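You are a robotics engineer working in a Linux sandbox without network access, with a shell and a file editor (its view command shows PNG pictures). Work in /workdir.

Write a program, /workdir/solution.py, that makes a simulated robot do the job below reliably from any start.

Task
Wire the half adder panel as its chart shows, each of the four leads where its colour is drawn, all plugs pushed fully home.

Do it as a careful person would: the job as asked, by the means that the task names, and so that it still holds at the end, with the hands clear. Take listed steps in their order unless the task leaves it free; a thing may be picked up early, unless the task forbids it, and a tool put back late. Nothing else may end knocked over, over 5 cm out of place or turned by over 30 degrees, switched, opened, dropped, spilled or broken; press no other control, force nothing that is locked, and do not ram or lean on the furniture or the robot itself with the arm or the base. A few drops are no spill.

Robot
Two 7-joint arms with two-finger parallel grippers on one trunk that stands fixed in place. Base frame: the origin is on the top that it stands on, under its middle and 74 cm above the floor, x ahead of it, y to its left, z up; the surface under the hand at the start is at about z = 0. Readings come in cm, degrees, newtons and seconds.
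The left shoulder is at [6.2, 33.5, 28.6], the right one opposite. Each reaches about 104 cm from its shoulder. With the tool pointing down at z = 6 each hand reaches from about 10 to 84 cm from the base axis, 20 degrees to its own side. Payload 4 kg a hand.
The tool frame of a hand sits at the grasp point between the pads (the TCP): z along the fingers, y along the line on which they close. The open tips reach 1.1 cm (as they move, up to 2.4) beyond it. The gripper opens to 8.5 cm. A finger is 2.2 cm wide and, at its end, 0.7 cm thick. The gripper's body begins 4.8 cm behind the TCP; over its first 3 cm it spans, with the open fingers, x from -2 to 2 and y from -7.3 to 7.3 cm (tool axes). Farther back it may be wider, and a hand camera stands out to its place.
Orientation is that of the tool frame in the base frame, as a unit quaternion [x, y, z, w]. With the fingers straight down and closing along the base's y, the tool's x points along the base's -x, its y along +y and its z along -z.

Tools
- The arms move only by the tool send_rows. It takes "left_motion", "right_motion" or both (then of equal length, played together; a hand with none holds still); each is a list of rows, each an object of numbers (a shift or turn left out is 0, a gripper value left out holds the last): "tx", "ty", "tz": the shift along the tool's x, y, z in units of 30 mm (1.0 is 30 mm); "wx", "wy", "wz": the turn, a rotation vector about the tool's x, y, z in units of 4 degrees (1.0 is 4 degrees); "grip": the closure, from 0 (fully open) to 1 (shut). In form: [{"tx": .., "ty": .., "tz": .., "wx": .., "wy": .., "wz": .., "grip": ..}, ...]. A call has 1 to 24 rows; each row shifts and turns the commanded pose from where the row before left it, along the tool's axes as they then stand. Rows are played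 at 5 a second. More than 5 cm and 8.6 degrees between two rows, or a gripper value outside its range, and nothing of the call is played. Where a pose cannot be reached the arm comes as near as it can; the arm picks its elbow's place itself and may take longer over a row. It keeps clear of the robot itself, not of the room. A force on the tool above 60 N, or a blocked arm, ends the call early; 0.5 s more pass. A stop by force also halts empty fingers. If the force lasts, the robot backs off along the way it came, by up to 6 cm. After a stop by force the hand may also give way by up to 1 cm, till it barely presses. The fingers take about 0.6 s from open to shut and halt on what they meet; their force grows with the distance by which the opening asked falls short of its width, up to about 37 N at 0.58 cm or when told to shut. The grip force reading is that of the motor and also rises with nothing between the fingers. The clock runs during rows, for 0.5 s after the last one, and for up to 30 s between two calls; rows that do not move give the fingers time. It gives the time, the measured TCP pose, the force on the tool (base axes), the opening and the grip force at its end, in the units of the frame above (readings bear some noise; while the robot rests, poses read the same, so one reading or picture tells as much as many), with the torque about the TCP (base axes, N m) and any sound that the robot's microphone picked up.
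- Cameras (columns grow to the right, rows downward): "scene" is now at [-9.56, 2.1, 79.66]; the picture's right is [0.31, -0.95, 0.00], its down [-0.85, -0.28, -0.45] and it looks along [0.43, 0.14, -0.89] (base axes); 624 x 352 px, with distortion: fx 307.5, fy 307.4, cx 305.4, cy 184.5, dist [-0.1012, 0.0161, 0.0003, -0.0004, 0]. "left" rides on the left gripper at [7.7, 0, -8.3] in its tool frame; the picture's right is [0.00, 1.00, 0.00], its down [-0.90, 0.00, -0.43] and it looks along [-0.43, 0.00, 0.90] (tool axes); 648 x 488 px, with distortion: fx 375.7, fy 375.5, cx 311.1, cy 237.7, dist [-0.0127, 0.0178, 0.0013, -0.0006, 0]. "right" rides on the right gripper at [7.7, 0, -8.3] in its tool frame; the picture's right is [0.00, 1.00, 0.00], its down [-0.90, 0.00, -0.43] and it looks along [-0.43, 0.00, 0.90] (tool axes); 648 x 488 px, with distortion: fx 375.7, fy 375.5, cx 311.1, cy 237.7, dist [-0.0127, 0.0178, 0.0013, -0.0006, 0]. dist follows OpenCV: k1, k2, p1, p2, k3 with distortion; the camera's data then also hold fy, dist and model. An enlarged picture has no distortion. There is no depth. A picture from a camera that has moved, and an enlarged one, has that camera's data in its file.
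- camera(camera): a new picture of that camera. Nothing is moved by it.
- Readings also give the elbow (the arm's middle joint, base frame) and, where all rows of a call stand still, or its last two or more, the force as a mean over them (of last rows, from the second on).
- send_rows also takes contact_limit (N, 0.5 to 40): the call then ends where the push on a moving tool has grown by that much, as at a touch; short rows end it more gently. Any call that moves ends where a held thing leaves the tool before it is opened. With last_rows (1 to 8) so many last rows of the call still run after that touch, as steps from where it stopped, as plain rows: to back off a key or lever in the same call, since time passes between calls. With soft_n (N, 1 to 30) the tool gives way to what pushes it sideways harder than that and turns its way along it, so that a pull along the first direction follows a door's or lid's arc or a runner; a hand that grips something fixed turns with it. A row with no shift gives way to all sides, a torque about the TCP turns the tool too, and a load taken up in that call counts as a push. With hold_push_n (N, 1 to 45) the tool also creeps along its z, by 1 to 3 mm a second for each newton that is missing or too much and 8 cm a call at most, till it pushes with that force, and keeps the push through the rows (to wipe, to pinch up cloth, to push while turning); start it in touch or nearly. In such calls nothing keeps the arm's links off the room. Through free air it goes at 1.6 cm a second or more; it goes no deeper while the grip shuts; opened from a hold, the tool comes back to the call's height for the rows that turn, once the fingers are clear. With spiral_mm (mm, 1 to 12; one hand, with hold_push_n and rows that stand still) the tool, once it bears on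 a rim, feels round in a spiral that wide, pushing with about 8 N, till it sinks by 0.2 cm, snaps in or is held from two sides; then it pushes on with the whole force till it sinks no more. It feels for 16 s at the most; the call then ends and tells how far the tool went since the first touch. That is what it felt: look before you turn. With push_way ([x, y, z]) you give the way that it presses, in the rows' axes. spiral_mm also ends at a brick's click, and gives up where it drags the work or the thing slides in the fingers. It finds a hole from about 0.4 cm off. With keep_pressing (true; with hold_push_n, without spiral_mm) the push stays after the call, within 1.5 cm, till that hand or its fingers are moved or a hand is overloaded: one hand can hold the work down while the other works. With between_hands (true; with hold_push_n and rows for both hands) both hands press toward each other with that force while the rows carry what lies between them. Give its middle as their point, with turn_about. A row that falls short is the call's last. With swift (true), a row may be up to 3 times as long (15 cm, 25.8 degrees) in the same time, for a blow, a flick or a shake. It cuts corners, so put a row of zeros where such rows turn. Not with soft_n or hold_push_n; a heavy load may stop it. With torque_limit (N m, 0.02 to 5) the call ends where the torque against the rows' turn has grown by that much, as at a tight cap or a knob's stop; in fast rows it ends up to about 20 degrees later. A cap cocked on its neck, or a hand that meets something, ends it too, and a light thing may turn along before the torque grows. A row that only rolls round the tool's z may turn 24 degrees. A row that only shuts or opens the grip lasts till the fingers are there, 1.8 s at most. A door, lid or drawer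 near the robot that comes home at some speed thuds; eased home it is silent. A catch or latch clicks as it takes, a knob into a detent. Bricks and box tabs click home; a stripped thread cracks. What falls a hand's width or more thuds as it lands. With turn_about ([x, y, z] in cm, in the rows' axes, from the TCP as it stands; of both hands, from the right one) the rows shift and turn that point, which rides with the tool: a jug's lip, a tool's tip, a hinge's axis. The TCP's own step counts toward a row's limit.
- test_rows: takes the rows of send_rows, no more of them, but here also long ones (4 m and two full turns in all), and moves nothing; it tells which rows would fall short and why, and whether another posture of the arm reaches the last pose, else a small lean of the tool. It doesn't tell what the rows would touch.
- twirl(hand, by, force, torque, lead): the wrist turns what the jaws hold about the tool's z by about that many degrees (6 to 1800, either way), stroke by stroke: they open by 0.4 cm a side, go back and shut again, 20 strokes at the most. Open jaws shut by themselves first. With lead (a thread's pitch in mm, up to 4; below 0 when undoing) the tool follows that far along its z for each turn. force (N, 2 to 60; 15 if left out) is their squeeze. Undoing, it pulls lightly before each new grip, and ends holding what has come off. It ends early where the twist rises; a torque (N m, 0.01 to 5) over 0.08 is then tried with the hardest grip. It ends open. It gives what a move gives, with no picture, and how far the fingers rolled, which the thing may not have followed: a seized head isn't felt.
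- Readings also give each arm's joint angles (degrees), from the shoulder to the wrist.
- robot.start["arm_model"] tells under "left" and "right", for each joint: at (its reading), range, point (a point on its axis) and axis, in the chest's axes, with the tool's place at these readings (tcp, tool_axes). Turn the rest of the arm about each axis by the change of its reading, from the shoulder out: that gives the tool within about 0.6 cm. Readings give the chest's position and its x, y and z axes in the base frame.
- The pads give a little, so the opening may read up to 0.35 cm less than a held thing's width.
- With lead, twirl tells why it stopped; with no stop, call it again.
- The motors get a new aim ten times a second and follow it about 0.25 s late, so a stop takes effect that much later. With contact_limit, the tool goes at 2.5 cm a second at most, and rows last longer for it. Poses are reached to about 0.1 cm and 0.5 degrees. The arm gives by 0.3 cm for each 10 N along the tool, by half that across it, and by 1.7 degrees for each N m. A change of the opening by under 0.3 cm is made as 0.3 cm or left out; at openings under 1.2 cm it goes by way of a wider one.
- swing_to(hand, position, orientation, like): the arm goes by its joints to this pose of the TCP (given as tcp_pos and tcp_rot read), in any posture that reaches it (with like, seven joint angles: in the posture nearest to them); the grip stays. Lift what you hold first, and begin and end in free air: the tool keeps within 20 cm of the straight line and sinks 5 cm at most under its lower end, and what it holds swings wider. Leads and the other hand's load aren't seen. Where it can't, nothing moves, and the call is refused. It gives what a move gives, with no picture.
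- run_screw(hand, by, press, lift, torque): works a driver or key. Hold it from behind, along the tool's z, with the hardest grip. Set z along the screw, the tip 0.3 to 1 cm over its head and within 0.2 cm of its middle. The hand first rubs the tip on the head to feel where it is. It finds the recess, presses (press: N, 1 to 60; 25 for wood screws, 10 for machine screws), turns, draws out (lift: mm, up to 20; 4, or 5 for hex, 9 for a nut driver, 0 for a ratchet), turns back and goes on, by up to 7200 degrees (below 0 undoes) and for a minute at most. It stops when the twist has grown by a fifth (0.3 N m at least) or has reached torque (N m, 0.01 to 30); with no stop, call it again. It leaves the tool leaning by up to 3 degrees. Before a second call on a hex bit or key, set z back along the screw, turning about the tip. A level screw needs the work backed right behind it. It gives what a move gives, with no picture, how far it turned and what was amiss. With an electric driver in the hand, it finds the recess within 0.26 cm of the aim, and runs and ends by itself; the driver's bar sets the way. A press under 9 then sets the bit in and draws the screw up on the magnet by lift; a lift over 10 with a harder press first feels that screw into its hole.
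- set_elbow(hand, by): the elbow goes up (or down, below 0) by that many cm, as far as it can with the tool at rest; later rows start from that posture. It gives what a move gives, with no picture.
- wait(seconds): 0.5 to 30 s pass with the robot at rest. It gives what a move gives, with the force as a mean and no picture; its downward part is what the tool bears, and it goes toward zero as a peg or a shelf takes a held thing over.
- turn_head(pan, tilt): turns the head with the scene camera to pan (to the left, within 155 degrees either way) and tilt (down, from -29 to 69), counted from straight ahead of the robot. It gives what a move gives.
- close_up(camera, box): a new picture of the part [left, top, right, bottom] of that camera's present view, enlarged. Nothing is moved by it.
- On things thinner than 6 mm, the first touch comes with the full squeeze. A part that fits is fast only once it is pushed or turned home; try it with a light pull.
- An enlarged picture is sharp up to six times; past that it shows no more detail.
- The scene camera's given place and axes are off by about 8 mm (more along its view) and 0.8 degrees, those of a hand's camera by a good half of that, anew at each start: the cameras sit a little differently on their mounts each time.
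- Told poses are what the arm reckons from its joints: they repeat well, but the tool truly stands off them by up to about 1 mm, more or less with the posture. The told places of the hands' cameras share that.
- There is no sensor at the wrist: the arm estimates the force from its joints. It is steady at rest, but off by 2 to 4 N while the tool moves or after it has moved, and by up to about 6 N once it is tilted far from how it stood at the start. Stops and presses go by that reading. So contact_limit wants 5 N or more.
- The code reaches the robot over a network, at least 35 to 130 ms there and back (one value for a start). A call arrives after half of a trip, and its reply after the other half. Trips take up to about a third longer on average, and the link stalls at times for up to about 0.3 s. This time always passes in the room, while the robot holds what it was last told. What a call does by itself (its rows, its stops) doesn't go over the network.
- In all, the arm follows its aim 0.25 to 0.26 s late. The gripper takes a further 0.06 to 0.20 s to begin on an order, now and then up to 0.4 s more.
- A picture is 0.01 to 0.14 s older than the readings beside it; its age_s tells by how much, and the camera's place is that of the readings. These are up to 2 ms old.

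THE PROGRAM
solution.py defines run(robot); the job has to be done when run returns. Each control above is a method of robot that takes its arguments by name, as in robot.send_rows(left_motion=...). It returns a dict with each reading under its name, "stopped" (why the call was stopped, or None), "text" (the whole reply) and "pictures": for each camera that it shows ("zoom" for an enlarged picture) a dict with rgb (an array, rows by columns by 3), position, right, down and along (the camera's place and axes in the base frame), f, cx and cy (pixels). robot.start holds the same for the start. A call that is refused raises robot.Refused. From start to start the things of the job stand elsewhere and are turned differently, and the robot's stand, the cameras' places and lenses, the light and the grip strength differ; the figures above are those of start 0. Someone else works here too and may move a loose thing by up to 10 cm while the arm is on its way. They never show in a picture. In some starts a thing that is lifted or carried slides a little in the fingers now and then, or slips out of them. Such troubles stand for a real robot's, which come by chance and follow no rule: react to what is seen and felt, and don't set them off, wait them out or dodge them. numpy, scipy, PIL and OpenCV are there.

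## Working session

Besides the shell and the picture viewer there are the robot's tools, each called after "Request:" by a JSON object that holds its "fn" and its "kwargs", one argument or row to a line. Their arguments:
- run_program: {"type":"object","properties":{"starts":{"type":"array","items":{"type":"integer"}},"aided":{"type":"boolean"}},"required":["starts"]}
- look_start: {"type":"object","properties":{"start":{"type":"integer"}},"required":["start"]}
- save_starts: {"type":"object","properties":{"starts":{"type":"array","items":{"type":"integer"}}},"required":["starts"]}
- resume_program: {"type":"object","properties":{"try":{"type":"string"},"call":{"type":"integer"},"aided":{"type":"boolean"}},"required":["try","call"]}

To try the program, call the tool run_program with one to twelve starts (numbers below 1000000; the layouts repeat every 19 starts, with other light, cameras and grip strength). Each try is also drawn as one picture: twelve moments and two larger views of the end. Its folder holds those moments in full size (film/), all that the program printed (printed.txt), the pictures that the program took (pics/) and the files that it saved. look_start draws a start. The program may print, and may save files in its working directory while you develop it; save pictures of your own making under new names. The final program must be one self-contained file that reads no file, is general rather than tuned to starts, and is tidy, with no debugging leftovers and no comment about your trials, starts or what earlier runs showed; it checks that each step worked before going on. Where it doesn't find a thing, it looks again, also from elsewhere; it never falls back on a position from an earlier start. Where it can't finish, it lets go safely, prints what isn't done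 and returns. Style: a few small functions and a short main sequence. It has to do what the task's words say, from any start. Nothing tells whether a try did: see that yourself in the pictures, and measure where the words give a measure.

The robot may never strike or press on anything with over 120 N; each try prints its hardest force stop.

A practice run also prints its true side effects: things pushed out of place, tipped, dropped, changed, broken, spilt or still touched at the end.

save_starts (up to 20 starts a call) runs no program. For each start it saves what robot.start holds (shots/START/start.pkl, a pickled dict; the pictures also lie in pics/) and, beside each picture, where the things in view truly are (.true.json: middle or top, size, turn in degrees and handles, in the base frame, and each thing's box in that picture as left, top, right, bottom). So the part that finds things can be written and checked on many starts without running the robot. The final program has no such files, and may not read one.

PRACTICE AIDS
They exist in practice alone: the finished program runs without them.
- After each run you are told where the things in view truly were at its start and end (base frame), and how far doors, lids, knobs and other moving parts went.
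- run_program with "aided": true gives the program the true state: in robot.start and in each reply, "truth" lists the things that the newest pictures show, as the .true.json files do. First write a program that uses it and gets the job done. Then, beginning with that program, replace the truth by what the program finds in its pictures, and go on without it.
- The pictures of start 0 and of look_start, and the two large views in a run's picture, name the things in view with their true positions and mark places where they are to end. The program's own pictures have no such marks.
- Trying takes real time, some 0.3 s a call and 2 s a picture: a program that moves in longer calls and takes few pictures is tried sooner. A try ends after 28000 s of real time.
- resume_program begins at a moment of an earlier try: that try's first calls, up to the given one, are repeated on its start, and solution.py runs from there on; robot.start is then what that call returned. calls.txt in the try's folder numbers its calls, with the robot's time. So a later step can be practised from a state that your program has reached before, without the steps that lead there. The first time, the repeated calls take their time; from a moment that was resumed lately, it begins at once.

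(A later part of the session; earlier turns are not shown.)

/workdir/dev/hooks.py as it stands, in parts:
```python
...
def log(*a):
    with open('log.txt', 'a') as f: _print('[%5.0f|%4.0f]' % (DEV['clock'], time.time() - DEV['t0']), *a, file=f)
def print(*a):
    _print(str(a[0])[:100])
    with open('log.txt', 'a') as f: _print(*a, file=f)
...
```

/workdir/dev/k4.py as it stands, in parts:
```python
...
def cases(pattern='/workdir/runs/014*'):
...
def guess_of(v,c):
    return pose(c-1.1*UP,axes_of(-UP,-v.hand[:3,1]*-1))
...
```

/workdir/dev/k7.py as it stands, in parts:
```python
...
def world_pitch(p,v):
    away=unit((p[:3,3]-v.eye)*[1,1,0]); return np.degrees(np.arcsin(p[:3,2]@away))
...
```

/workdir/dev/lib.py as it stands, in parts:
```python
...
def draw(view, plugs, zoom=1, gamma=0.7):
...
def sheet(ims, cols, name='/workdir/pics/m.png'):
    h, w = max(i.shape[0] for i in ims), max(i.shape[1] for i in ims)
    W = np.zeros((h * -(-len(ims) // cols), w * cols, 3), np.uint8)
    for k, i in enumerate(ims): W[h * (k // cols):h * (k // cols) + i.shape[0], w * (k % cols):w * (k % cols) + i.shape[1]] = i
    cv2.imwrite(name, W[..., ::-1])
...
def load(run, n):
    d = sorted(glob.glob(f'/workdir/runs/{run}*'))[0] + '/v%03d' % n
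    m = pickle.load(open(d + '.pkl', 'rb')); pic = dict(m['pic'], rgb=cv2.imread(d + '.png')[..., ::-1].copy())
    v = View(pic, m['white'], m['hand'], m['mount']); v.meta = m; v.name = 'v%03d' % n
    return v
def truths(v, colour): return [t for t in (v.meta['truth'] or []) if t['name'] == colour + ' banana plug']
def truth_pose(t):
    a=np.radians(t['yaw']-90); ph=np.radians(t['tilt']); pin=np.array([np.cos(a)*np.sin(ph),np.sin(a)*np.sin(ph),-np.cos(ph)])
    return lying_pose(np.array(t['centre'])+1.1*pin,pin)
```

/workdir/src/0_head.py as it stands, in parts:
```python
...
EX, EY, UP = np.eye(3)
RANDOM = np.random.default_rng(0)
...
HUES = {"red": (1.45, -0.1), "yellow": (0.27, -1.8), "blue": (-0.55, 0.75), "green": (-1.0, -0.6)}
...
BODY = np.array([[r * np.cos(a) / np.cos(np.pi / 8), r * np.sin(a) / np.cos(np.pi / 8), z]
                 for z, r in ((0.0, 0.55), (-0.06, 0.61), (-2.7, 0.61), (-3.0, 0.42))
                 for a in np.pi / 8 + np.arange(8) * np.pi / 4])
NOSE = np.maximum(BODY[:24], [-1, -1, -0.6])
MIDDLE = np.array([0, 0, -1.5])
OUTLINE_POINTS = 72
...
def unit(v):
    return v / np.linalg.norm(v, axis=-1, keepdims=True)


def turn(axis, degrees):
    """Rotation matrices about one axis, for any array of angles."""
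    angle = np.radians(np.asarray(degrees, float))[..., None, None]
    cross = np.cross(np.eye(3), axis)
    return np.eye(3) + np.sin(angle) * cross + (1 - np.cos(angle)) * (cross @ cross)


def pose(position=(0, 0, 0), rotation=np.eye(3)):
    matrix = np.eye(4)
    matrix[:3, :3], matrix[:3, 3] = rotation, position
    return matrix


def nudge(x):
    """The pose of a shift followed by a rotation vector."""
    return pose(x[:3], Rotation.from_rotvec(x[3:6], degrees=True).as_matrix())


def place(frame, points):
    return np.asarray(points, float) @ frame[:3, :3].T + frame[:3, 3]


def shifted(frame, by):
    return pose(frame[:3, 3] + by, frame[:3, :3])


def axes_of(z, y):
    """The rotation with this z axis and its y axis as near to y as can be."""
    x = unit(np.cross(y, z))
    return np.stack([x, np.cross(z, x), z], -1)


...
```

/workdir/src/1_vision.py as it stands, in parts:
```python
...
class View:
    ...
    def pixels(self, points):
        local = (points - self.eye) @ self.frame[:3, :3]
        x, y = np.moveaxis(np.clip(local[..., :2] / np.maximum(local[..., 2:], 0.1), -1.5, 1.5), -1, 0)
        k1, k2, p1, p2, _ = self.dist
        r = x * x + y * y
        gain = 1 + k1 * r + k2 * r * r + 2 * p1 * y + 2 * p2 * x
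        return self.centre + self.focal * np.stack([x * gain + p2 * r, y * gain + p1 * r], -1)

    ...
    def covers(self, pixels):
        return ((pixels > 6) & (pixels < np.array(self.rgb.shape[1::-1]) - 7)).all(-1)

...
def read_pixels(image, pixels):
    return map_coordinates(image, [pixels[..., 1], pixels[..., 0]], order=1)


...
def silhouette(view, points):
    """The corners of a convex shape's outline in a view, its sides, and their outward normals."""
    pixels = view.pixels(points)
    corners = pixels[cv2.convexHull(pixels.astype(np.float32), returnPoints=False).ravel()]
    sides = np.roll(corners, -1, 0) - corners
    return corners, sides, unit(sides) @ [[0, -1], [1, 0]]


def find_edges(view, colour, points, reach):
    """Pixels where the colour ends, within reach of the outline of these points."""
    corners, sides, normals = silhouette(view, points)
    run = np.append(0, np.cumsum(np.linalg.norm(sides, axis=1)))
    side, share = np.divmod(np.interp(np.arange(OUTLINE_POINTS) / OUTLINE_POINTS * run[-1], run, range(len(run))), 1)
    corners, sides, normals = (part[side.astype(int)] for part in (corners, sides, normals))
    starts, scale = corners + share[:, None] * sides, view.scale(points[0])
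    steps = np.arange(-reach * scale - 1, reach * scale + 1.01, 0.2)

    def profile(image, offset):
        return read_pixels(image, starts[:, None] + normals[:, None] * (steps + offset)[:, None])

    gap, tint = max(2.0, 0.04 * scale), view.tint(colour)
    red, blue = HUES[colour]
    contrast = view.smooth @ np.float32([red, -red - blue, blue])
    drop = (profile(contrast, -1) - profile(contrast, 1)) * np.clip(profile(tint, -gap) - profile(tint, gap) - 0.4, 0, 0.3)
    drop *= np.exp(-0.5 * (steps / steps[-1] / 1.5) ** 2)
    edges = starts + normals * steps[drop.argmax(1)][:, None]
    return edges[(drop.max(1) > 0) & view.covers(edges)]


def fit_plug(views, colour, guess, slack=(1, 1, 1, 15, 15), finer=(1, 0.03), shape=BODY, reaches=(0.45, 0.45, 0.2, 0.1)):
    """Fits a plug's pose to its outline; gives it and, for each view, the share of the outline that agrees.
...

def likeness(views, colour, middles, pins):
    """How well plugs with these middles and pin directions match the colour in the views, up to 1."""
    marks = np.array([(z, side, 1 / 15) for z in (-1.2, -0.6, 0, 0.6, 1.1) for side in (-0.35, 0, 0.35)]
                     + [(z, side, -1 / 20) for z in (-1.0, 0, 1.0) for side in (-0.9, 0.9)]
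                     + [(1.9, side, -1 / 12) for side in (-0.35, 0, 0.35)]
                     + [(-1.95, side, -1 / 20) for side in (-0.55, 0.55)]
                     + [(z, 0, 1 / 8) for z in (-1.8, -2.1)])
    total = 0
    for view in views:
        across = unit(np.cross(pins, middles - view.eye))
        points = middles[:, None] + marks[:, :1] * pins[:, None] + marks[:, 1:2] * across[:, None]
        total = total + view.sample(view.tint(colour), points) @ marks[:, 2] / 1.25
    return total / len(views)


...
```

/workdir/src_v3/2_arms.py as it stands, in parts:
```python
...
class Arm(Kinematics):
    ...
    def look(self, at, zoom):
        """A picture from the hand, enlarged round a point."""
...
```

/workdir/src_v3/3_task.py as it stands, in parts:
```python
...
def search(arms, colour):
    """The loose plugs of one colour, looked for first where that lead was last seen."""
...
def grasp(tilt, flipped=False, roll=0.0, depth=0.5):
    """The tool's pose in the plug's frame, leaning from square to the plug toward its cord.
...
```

View /workdir/pics/m.png

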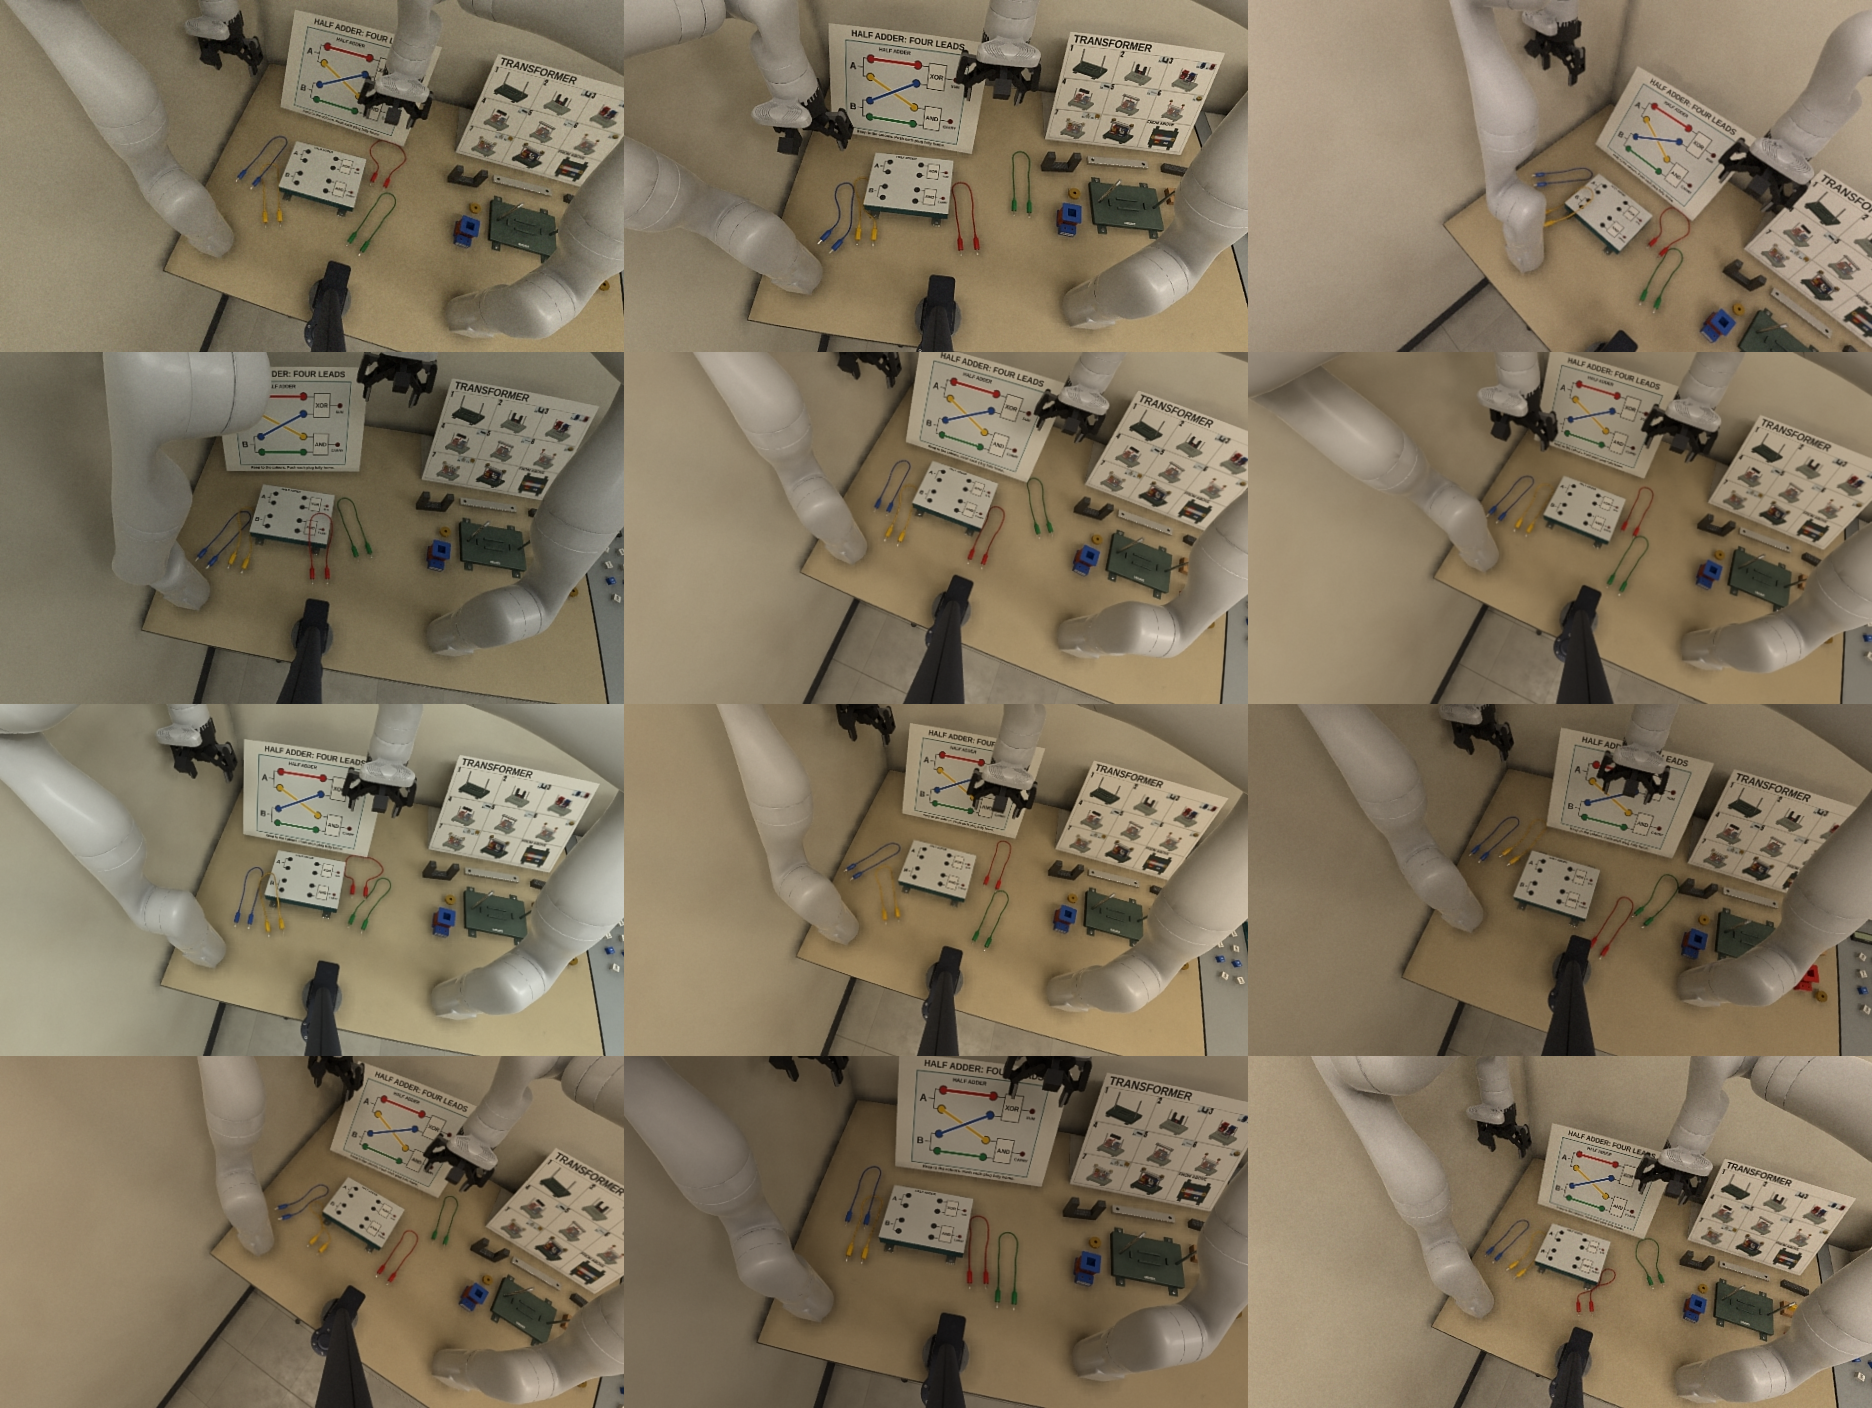

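```bash
cd /workdir && cat > dev/k10.py <<'E'
import sys,re; sys.path.insert(0,'dev')
from lib import *
import lib
from k4 import cases,guess_of
from k7 import world_pitch
def fn(view,colour,guess,slack=(0.15, 0.05, 0.5, 1.5, 10),finer=(20, 0.008),reaches=(0.5, 0.25, 0.1, 0.04, 0.02),rolls=(0,15,-15),pre=False):
    if pre: guess=fit_plug([view], colour, guess, (0.03, 0.1, 0.5, 2, 2))[0]
    fits = [fit_plug([view], colour, guess @ pose(rotation=turn(UP, roll)), slack, finer, BODY[:16], reaches) for roll in rolls]
    return max(fits, key=lambda fit: fit[1][0])
if __name__=='__main__':
  V=[]
  for run,ns in (('016',range(2,16)),('015',range(4,14))):
    for n in ns:
        v=load(run,n); g=v.hand@np.linalg.inv(grasp(50))
        t=min(truths(v,'red'),key=lambda t:np.linalg.norm(t['centre']-g[:3,3]))
        V.append((v,g,t['tilt']*(1 if run=='015' else -1)))
  C=[(load(r,n),col,c,t) for r,n,col,c,t in cases()[::2]]
  for k in (dict(),dict(pre=True,reaches=(0.2,0.1,0.04,0.02))):
    out=[]
    for v,g,t in V:
        p,s=fn(v,'red',g,**k); out.append((world_pitch(p,v)-t,s[0],*(np.linalg.inv(g)@p@pose(MIDDLE))[:2,3]))
    out=np.array(out); print(k,'\n',out[:,0].round(0),out[:,1].min().round(2),out[:,1].mean().round(2),'\n',out[:,2].round(2),'\n',out[:,3].round(2))
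    res=[]
    for v,col,c,t in C:
        g=guess_of(v,c); p,s=fn(v,col,g,**k); res.append((t,world_pitch(p,v),s[0]))
    res=np.array(res); o=np.argsort(res[:,2]); print('  ',(np.abs(res[:,1])-res[:,0])[o].round(0).astype(int)); print('  ',(100*res[o,2]).round(0).astype(int))
E
python dev/k10.py; grep -h "fit \[" runs/014_start8/log.txt | head -12 | cut -c1-260
```

```text
{} 
 [-1. -0. -1. -1.  3.  9.  6.  9.  1.  7.  7.  0. -0. -1.  8.  8.  9.  8.  7.  6.  6.  8. -0.  2.] 0.24 0.35 
 [ 0.03  0.04  0.04  0.01  0.    0.01  0.02  0.05  0.03  0.01 -0.02  0.03  0.03  0.02  0.01  0.01  0.04  0.01  0.01  0.05 -0.01  0.03  0.03  0.01] 
 [-0.02 -0.02 -0.03 -0.04 -0.   -0.   -0.   -0.   -0.02 -0.   -0.02 -0.02 -0.01 -0.02  0.    0.03 -0.01 -0.   -0.01  0.02 -0.01  0.01 -0.02 -0.  ]
   [  3  25   3   5  20  18   6  -9   2  25  21  22   1 -19   1  11   9  -2   4   3   1   0   2   7   2  12   5   2   0   1  24   6   2   1   0   2   0  -2  -1  -1  -1   0  -1  -1
   1   0   0   1  -1   0   0   2  -1   0   0   2   0   1   1  -2   0   1  -1   1   1   1   0   0   0   0  -3   2  -1]
   [13 14 17 18 18 23 25 26 27 29 31 33 33 34 34 34 36 36 36 36 37 37 38 39 39 39 39 40 40 40 41 41 41 42 42 43 43 44 44 44 44 45 45 45 45 45 45 45 45 45 46 46 46 46 46 47 47 47 47
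 47 47 47 47 48 48 48 49 49 49 49 49 50 50]
{'pre': True, 'reaches': (0.2, 0.1, 0.04, 0.02)} 
 [-1. -1. -1. -0. -1.  0.  1.  1.  1.  1.  0.  0. -1. -1.  0. -0.  1. -0.  1.  2.  2. -1. -1.  1.] 0.37 0.42 
 [ 0.02  0.01  0.01  0.04  0.01 -0.01 -0.05 -0.01  0.01 -0.02 -0.    0.02  0.01  0.03  0.07  0.05 -0.06  0.06 -0.05 -0.01 -0.05 -0.01  0.04 -0.05] 
 [-0.01 -0.03 -0.03 -0.04 -0.02 -0.03 -0.03 -0.01 -0.02 -0.01 -0.04 -0.02 -0.02 -0.03 -0.02  0.02 -0.05 -0.01 -0.04 -0.01 -0.03 -0.02 -0.01 -0.01]
   [  6   0   5  25  -3   5   1 -10  -2 -14   0   1   4  -2   1   4   0   0   3   1   0   0   2   1   5   1  -1   7   2   0  -1   0  -1   1   0   0   0   1  -1   3  -1   0   0  -2
   0  -2  -1   0  -1   0  -1  -1   1   2  -1  -3   1   0  -1   0  -1   0   0   1   1   0   1   0  -1   0  -3   0   1]
   [10 11 15 17 21 24 24 25 28 34 35 35 37 37 38 38 38 40 40 41 42 42 43 43 43 44 44 44 44 44 44 44 44 45 45 45 45 45 45 45 45 45 46 46 46 46 46 46 46 46 46 46 46 47 47 47 47 47 47
 47 48 48 48 48 48 48 48 49 49 49 50 50 50]
[   95| 115]  fit ['v016', 'v017', 'v018'] [0.92 0.93 0.93] c=[ 8.94 -3.58  0.58] yaw=-107.6 tilt=90.7 d [-0.    0.02 -0.18] [1.8 0.7]  TRUE [9.0, -3.4, 0.6] -108.0 90
[   95| 116]  fit ['v016', 'v017', 'v018'] [0.92 0.93 0.93] c=[ 7.74 -7.4   0.64] yaw=-107.6 tilt=90.3 d [ 0.05  0.06 -0.34] [-0.9  0.1]  TRUE [7.7, -7.2, 0.6] -108.0 90
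[  104| 129]  fit ['v019', 'v020'] [0.72 0.92] c=[ 7.8  -7.3   0.67] yaw=-107.5 tilt=89.9 d [ 0.06  0.12 -0.03] [ 0.2 -0.1]  TRUE [7.7, -7.2, 0.6] -108.0 90
[  109| 132]  fit ['v019', 'v020', 'v021'] [0.72 0.92 0.93] c=[ 7.81 -7.29  0.69] yaw=-107.6 tilt=89.9 d [ 0.08  0.01 -0.01] [-0.1 -0.1]  TRUE [7.7, -7.2, 0.6] -108.0 90
[  125| 156]  fit ['v023'] [0.65] c=[27.85  8.52 12.37] yaw=-11.1 tilt=1.4 d [-0.   -0.13  0.09] [ 1.5 -0.1]  TRUE [27.9, 8.6, 12.4] -105.0 1
[  128| 161]  fit ['v024'] [0.65] c=[27.88  8.61  6.91] yaw=163.3 tilt=1.1 d [0.   0.02 0.01] [-1.3  0.1]  TRUE [27.9, 8.7, 7.0] -105.0 2
[  129| 164]  fit ['v025'] [0.61] c=[27.81  8.74  6.21] yaw=5.5 tilt=0.2 d [-0.    0.   -0.01] [ 0.2 -0.1]  TRUE [27.9, 8.8, 6.3] -105.0 1
[  149| 189]  fit ['v026'] [0.9] c=[27.83  8.7   4.46] yaw=-23.6 tilt=0.2 d [0.   0.03 0.01] [0.2 0. ]  TRUE [27.9, 8.8, 4.5] -105.0 0
[  149| 189]  fit ['v026'] [0.9] c=[27.83  8.7   4.46] yaw=-23.2 tilt=0.2 d [0.   0.03 0.31] [0.2 0. ]  TRUE [27.9, 8.8, 4.5] -105.0 0
[  149| 189]  fit ['v026'] [0.9] c=[27.83  8.7   4.46] yaw=-24.7 tilt=0.2 d [0.   0.03 0.61] [0.2 0. ]  TRUE [27.9, 8.8, 4.5] -105.0 0
[  171| 217]  fit ['v030', 'v031', 'v032'] [0.93 0.92 0.92] c=[12.73 -1.59  0.67] yaw=-78.9 tilt=91.9 d [0.15 0.15 0.23] [-3.5  1.9]  TRUE [12.8, -1.4, 0.6] 101.0 90
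[  190| 237]  fit ['v033', 'v034'] [0.92 0.86] c=[12.81 -1.44  0.52] yaw=-78.9 tilt=89.9 d [-0.09  0.13 -0.11] [-0.  -0.1]  TRUE [12.8, -1.4, 0.6] 101.0 90
```

```bash
cd /workdir && python - <<'E'
import re
p='src/1_vision.py'; s=open(p).read()
a=s.index('def find_edges'); b=s.index('def likeness')
s=s[:a]+'''def find_edges(view, colour, plug, reach, nose):
    """Pixels where the colour ends, within reach of a plug's outline, or of the front of its nose."""
    corners, sides, normals = silhouette(view, place(plug, NOSE if nose else BODY))
    run = np.append(0, np.cumsum(np.linalg.norm(sides, axis=1)))
    side, share = np.divmod(np.interp(np.arange(OUTLINE_POINTS) / OUTLINE_POINTS * run[-1], run, range(len(run))), 1)
    corners, sides, normals = (part[side.astype(int)] for part in (corners, sides, normals))
    starts, scale = corners + share[:, None] * sides, view.scale(plug[:3, 3])
    steps = np.arange(-reach * scale - 1, reach * scale + 1.01, 0.2)

    def profile(image, offset):
        return read_pixels(image, starts[:, None] + normals[:, None] * (steps + offset)[:, None])

    gap, tint = max(2.0, 0.04 * scale), view.tint(colour)
    red, blue = HUES[colour]
    contrast = view.smooth @ np.float32([red, -red - blue, blue])
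    drop = (profile(contrast, -1) - profile(contrast, 1)) * np.clip(profile(tint, -gap) - profile(tint, gap) - 0.4, 0, 0.3)
    drop *= np.exp(-0.5 * (steps / steps[-1] / 1.5) ** 2)
    edges = starts + normals * steps[drop.argmax(1)][:, None]
    in_front = normals @ unit(view.pixels(plug[:3, 3]) - view.pixels(place(plug, MIDDLE))) > 0.3
    return edges[(drop.max(1) > 0) & view.covers(edges) & (in_front | (not nose))]


def fit_plug(views, colour, guess, slack=(1, 1, 1, 15, 15, 1, 0.03), nose=False):
    """Fits a plug's pose to its outline; gives it and, for each view, the share of the outline that agrees.

    slack is how far the guess may be off along and about its own x, y and z, and how much stouter
    than it is the plug may look.
    """
    def moved(x):
        return guess @ pose(MIDDLE) @ nudge(np.append(x[:5], 0)) @ pose(-MIDDLE, turn(UP, x[5]))

    def gaps(x):
        points = place(moved(x), NOSE if nose else BODY)
        for view, edges in zip(views, outlines):
            (corners, _, normals), scale = silhouette(view, points), view.scale(points[0])
            gap = (edges @ normals.T - (corners * normals).sum(1)).max(1) - x[6] * scale
            yield gap / (reaches[-1] * (7 + 0.12 * scale))

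    def misfit(x):
        gap = np.concatenate(list(gaps(x)))
        return np.append(0.4 * gap / (1 + (gap / max(1.0, 0.8 * reach / reaches[-1])) ** 2) ** 0.45, x / slack)

    x, reaches = np.zeros(7), (0.5, 0.25, 0.1, 0.04, 0.02) if nose else (0.45, 0.45, 0.2, 0.1)
    for reach in reaches:
        outlines = [find_edges(view, colour, moved(x), reach, nose) for view in views]
        x = least_squares(misfit, x, x_scale=slack, max_nfev=20).x
    return moved(x), np.array([np.exp(-(gap / 2) ** 2).sum() / OUTLINE_POINTS for gap in gaps(x)])


def best_fit(view, colour, guesses, slack, nose=False):
    """The fit to one view that agrees best, from several guesses: its pose and its share."""
    fits = [fit_plug([view], colour, guess, slack, nose) for guess in guesses]
    plug, shares = max(fits, key=lambda fit: fit[1][0])
    return plug, shares[0]


def fit_held(view, colour, guess):
    """A held plug's pose. The curve of its front edge tells how it has pivoted between the pads."""
    whole, share = best_fit(view, colour, [guess], (0.03, 0.1, 0.5, 2, 2, 1, 0.03))
    guess = whole if share > 0.25 else guess
    rolled = [guess @ pose(rotation=turn(UP, roll)) for roll in (0, 15, -15)]
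    plug, share = best_fit(view, colour, rolled, (0.1, 0.05, 0.5, 1.5, 10, 20, 0.008), nose=True)
    return pose(plug[:3, 3], axes_of(plug[:3, 2], guess[:3, 1])) if share > 0.31 else guess


def fit_seated(view, colour, seat):
    """The pose of a plug that stands in a socket, and the share of its outline that agrees."""
    return best_fit(view, colour, [shifted(seat, rise * UP) for rise in (0, 0.3, 0.6)], (0.02, 0.08, 0.5, 1.5, 1, 1, 0.03))


'''+s[b:]
open(p,'w').write(s)
p='src/0_head.py'; s=open(p).read()
s=s.replace("[-1, -1, -0.6])","[-1, -1, -0.3])"); open(p,'w').write(s)
E
cat > dev/k11.py <<'E'
import sys,re; sys.path.insert(0,'dev')
from lib import *
from k4 import cases,guess_of
def world_pitch(p,v):
    away=unit((p[:3,3]-v.eye)*[1,1,0]); return np.degrees(np.arcsin(p[:3,2]@away))
out=[]
for run,ns in (('016',range(2,16)),('015',range(4,14))):
    for n in ns:
        v=load(run,n); g=v.hand@np.linalg.inv(grasp(50))
        t=min(truths(v,'red'),key=lambda t:np.linalg.norm(t['centre']-g[:3,3]))
        p=fit_held(v,'red',g); out.append((world_pitch(p,v)-t['tilt']*(1 if run=='015' else -1),*(place(p,[0,0,-1.1])-t['centre'])))
print(np.array(out).T.round(2))
res=[]
for r,n,col,c,t in cases()[::2]:
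    v=load(r,n); p=fit_held(v,col,guess_of(v,c)); res.append((t,abs(world_pitch(p,v))-t))
print(np.array(res).T.round(0).astype(int))
# body fits against the old logs
rows=[]
for d in sorted(glob.glob('runs/014*'))[::2]:
    col=None
    for l in open(d+'/log.txt'):
        m=re.search(r'======== (\w+)',l)
        if m: col=m.group(1)
        m=re.search(r"fit \[(.*?)\] \[(.*?)\] c=\[(.*?)\] yaw=(\S+) tilt=(\S+) .*TRUE \[(.*?)\]",l)
        if m and m.group(1).count('v')==3:
            V=[load(d.split('/')[-1],int(k)) for k in re.findall(r'\d+',m.group(1))]
            c=np.array(m.group(3).split(),float); T=np.array(m.group(6).split(','),float)
            if np.linalg.norm(c-T)>3 or float(m.group(5))<30: continue
            g=truth_pose(dict(centre=c,yaw=float(m.group(4)),tilt=float(m.group(5))))
            p,s=fit_plug(V,col,g@nudge(RANDOM.normal(0,1,6)*[.2,.1,.2,4,4,0]))
            rows.append((np.median(np.array(m.group(2).split(),float)),np.median(s),s[1:].min(),*(c-T),*(place(p,[0,0,-1.1])-T)))
rows=np.array(rows); print(len(rows)); print('old share',np.percentile(rows[:,0],[0,5,20,50]),'new',np.percentile(rows[:,1],[0,5,20,50]),'min',np.percentile(rows[:,2],[0,5,20,50]))
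print('old err',np.median(rows[:,3:6],0),rows[:,3:6].std(0),'new',np.median(rows[:,6:],0),rows[:,6:].std(0))
print(rows[np.argsort(rows[:,1])[:8]])
E
python dev/k11.py
```

```text
[[-1.07 -0.63 -1.25 -0.87 -0.89 -0.15 -1.32  0.53  0.23 -0.3  -0.07  0.57 -0.25 -0.67  0.83 -0.06  0.31  0.05 -0.14 -0.91  0.16 -1.02 -0.05  0.34]
 [ 0.15  0.18  0.16  0.17  0.16  0.19  0.16  0.24  0.28  0.23  0.26  0.27  0.31  0.24  0.2   0.19  0.18  0.12  0.15  0.15  0.2   0.18  0.26  0.17]
 [ 0.08  0.09  0.1   0.11  0.07  0.1   0.06  0.16  0.12  0.1   0.11  0.17  0.16  0.17  0.07  0.14  0.1   0.09  0.07  0.1   0.09  0.11  0.12  0.08]
 [-0.05 -0.06 -0.07 -0.07 -0.13 -0.14 -0.09 -0.1  -0.11 -0.12 -0.04 -0.09 -0.12 -0.05 -0.12 -0.07 -0.1  -0.   -0.1  -0.05 -0.07 -0.07 -0.06 -0.07]]
[[  0   4   1   1   1   0   0   1   0   0   8   0   1   1   1   5  23   2   1   1   1   1   1   1   1   1   3   0   1   9  10   2   1   1   3   1   6   0  12   1   3   1   1   3
    3   1   3   1   1   3   1   2   1   0   1   0   1   4   0   2   1   2   0   5   2   1   1   1   0   0   4   5   1]
 [  1   1   0   1  -1   1   0   0   1   0  -8   1   2   1   0  -2 -23   1   0  -1   1  -1  -1   0  -1   0  -1   2  -1   0 -10  -2  -1  -1   0   0   2   1  -2   1  -1  -1   0   1
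   -3   0   0  -1   0  -3   0   0   1   1  -1   1  -1   1   0  -2   2  -2   0  -5  -1   2  -1   1   1   0   0   2  -1]]
139
old share [0.46 0.65 0.9  0.92] new [0.44 0.61 0.79 0.86] min [0.25 0.48 0.71 0.85]
old err [ 0.08  0.03 -0.04] [0.1  0.07 0.13] new [ 0.08  0.03 -0.04] [0.1  0.07 0.13]
[[ 0.46  0.44  0.38 -0.17  0.04  0.04 -0.17  0.03  0.04]
 [ 0.57  0.46  0.46 -0.01 -0.04 -0.01 -0.01 -0.06 -0.07]
 [ 0.61  0.47  0.47 -0.1  -0.01 -0.09 -0.11 -0.01 -0.04]
 [ 0.6   0.48  0.48  0.   -0.03  0.04  0.01 -0.04  0.1 ]
 [ 0.51  0.53  0.25  0.15 -0.05  0.15  0.19 -0.14 -0.  ]
 [ 0.58  0.59  0.37  0.07  0.06 -0.27  0.09  0.08  0.01]
 [ 0.61  0.6   0.55  0.   -0.01 -0.02  0.02 -0.02 -0.01]
 [ 0.68  0.61  0.44 -0.12  0.05  0.06 -0.12  0.05  0.13]]
```

```bash
cd /workdir && cat > dev/k12.py <<'E'
import sys,re; sys.path.insert(0,'dev')
from lib import *
from k4 import cases,guess_of
def world_pitch(p,v):
    away=unit((p[:3,3]-v.eye)*[1,1,0]); return np.degrees(np.arcsin(p[:3,2]@away))
ims=[]
for r,n,col,c,t in cases():
    if t<5: continue
    v=load(r,n); g=guess_of(v,c); p=fit_held(v,col,g)
    G=[g@pose(MIDDLE,turn(EY,pi))@pose(-MIDDLE,turn(UP,ro)) for pi in (0,12,-12) for ro in (0,15,-15)]
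    q,s=best_fit(v,col,G,(0.1, 0.05, 0.5, 1.5, 10, 20, 0.008),True)
    print(r,n,t,round(world_pitch(p,v),1),round(world_pitch(q,v),1),round(s,2))
    if abs(abs(world_pitch(p,v))-t)>3:
        x,y=v.pixels(g[:3,3]).astype(int); ims.append(cv2.resize(draw(v,[q])[max(0,y-130):y+130,max(0,x-130):x+130],None,fx=1.4,fy=1.4))
sheet(ims,4)
E
python dev/k12.py
```

```text
014_start0 228 8 0.1 7.6 0.31
014_start0 229 8 0.0 4.6 0.31
014_start1 102 5 -3.0 -2.4 0.35
014_start1 103 5 -3.6 -4.4 0.36
014_start1 116 23 -0.1 -15.0 0.27
014_start1 117 23 -0.1 -12.0 0.28
014_start13 177 9 -8.8 -9.8 0.36
014_start13 178 9 -8.5 -8.6 0.38
014_start13 198 10 -0.0 -12.5 0.2
014_start13 199 9 -0.1 -5.9 0.27
014_start15 126 6 -8.0 -8.1 0.37
014_start15 127 6 -4.1 -4.1 0.38
014_start15 158 12 9.9 10.3 0.37
014_start15 159 13 10.5 -26.3 0.37
014_start6 196 5 0.0 1.5 0.18
014_start6 197 5 -0.0 -7.4 0.18
014_start8 147 5 -6.5 -7.2 0.36
014_start8 148 5 -6.0 -5.9 0.34
```

View /workdir/pics/m.png

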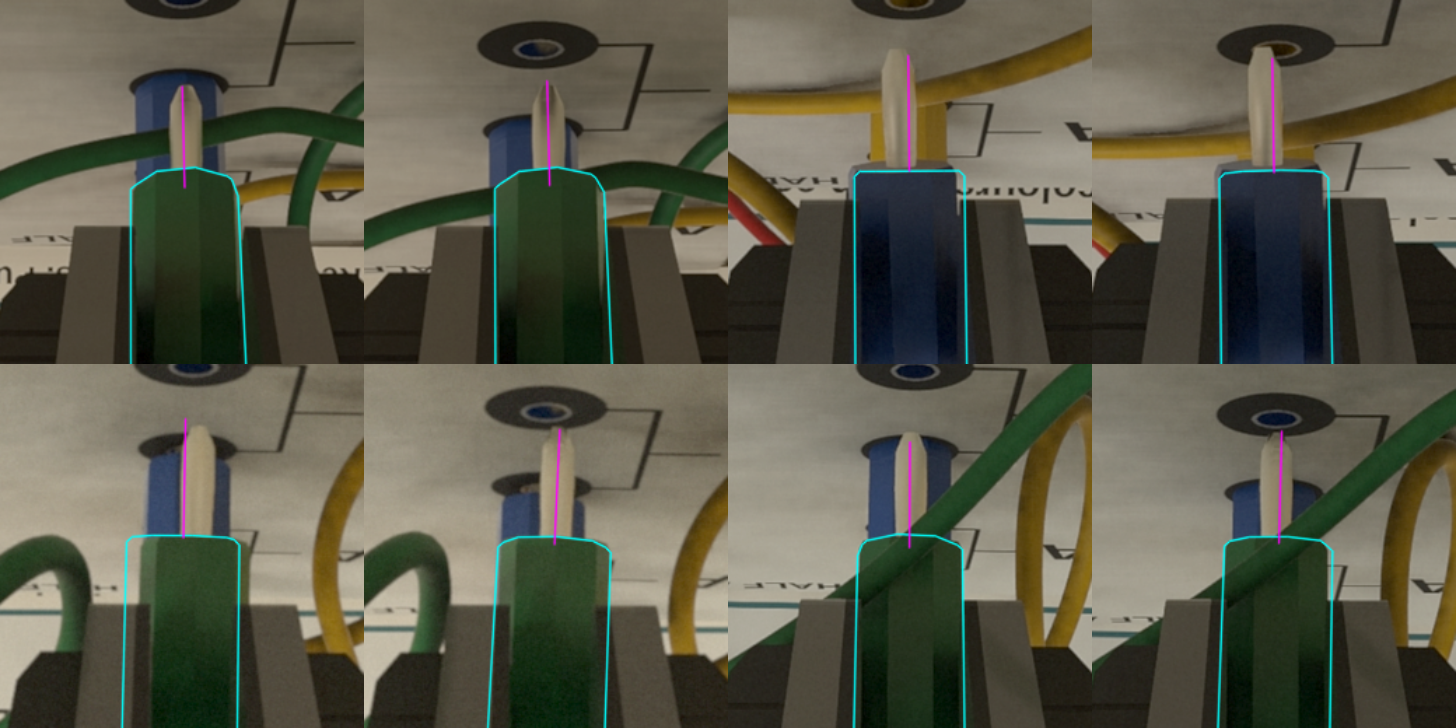

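```bash
cd /workdir && cat > dev/k13.py <<'E'
import sys,re; sys.path.insert(0,'dev')
from lib import *
from k4 import cases,guess_of
import collections
R=collections.defaultdict(list)
def centred(hand,plug):
    held=np.linalg.inv(hand)@plug
    face, pin = held[:3, 3] * [1, 0, 1], unit(held[:3, 2] * [1, 0, 1])
    return hand@pose(face, axes_of(pin, pin[0] * EY))
for r,n,col,c,t in cases()[::2]:
    v=load(r,n); g=centred(v.hand,guess_of(v,c))
    q,s=best_fit(v,col,[g@pose(rotation=turn(UP,ro)) for ro in (0,15,-15)],(0.1, 0.08, 0.5, 1.5, 10, 20, 0.008),True)
    b,sb=best_fit(v,col,[g],(0.03, 0.1, 0.5, 2, 2, 1, 0.03))
    ih=np.linalg.inv(v.hand)
    if s>0.31: R[r,v.meta['side']].append((place(ih@q,[0,0,0])[1],place(ih@q,[0,0,1.4])[1],place(ih@b,[0,0,0])[1],place(ih@b,[0,0,1.4])[1]))
for k,x in R.items():
    x=np.array(x); print(k,len(x),'mean',x.mean(0),'sd',x.std(0))
E
python dev/k13.py
```

```text
('014_start0', 'right') 8 mean [0.01 0.01 0.03 0.02] sd [0.04 0.05 0.05 0.06]
('014_start1', 'right') 4 mean [0.01 0.02 0.01 0.01] sd [0.06 0.06 0.05 0.04]
('014_start1', 'left') 4 mean [0.01 0.02 0.01 0.01] sd [0.02 0.02 0.02 0.02]
('014_start13', 'right') 5 mean [0.02 0.01 0.04 0.04] sd [0.01 0.03 0.01 0.01]
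('014_start13', 'left') 2 mean [ 0.01 -0.    0.   -0.02] sd [0.02 0.01 0.01 0.02]
('014_start15', 'right') 2 mean [0.08 0.09 0.09 0.09] sd [0.01 0.02 0.01 0.01]
('014_start15', 'left') 6 mean [ 0.02  0.02  0.01 -0.02] sd [0.03 0.04 0.03 0.04]
('014_start18', 'right') 3 mean [-0.09 -0.09 -0.09 -0.1 ] sd [0.01 0.   0.01 0.01]
('014_start18', 'left') 2 mean [-0.    0.    0.01  0.01] sd [0.01 0.01 0.04 0.04]
('014_start2', 'right') 5 mean [0.05 0.05 0.06 0.05] sd [0.06 0.07 0.08 0.09]
('014_start2', 'left') 2 mean [0.1  0.11 0.09 0.09] sd [0.03 0.03 0.02 0.02]
('014_start6', 'right') 4 mean [-0.01 -0.01 -0.02 -0.02] sd [0.02 0.02 0.02 0.02]
('014_start6', 'left') 1 mean [ 0.01 -0.    0.02  0.06] sd [0. 0. 0. 0.]
('014_start8', 'right') 3 mean [-0.11 -0.11 -0.1  -0.11] sd [0.01 0.01 0.   0.01]
('014_start8', 'left') 4 mean [-0.03 -0.03 -0.03 -0.03] sd [0.02 0.03 0.04 0.05]
```

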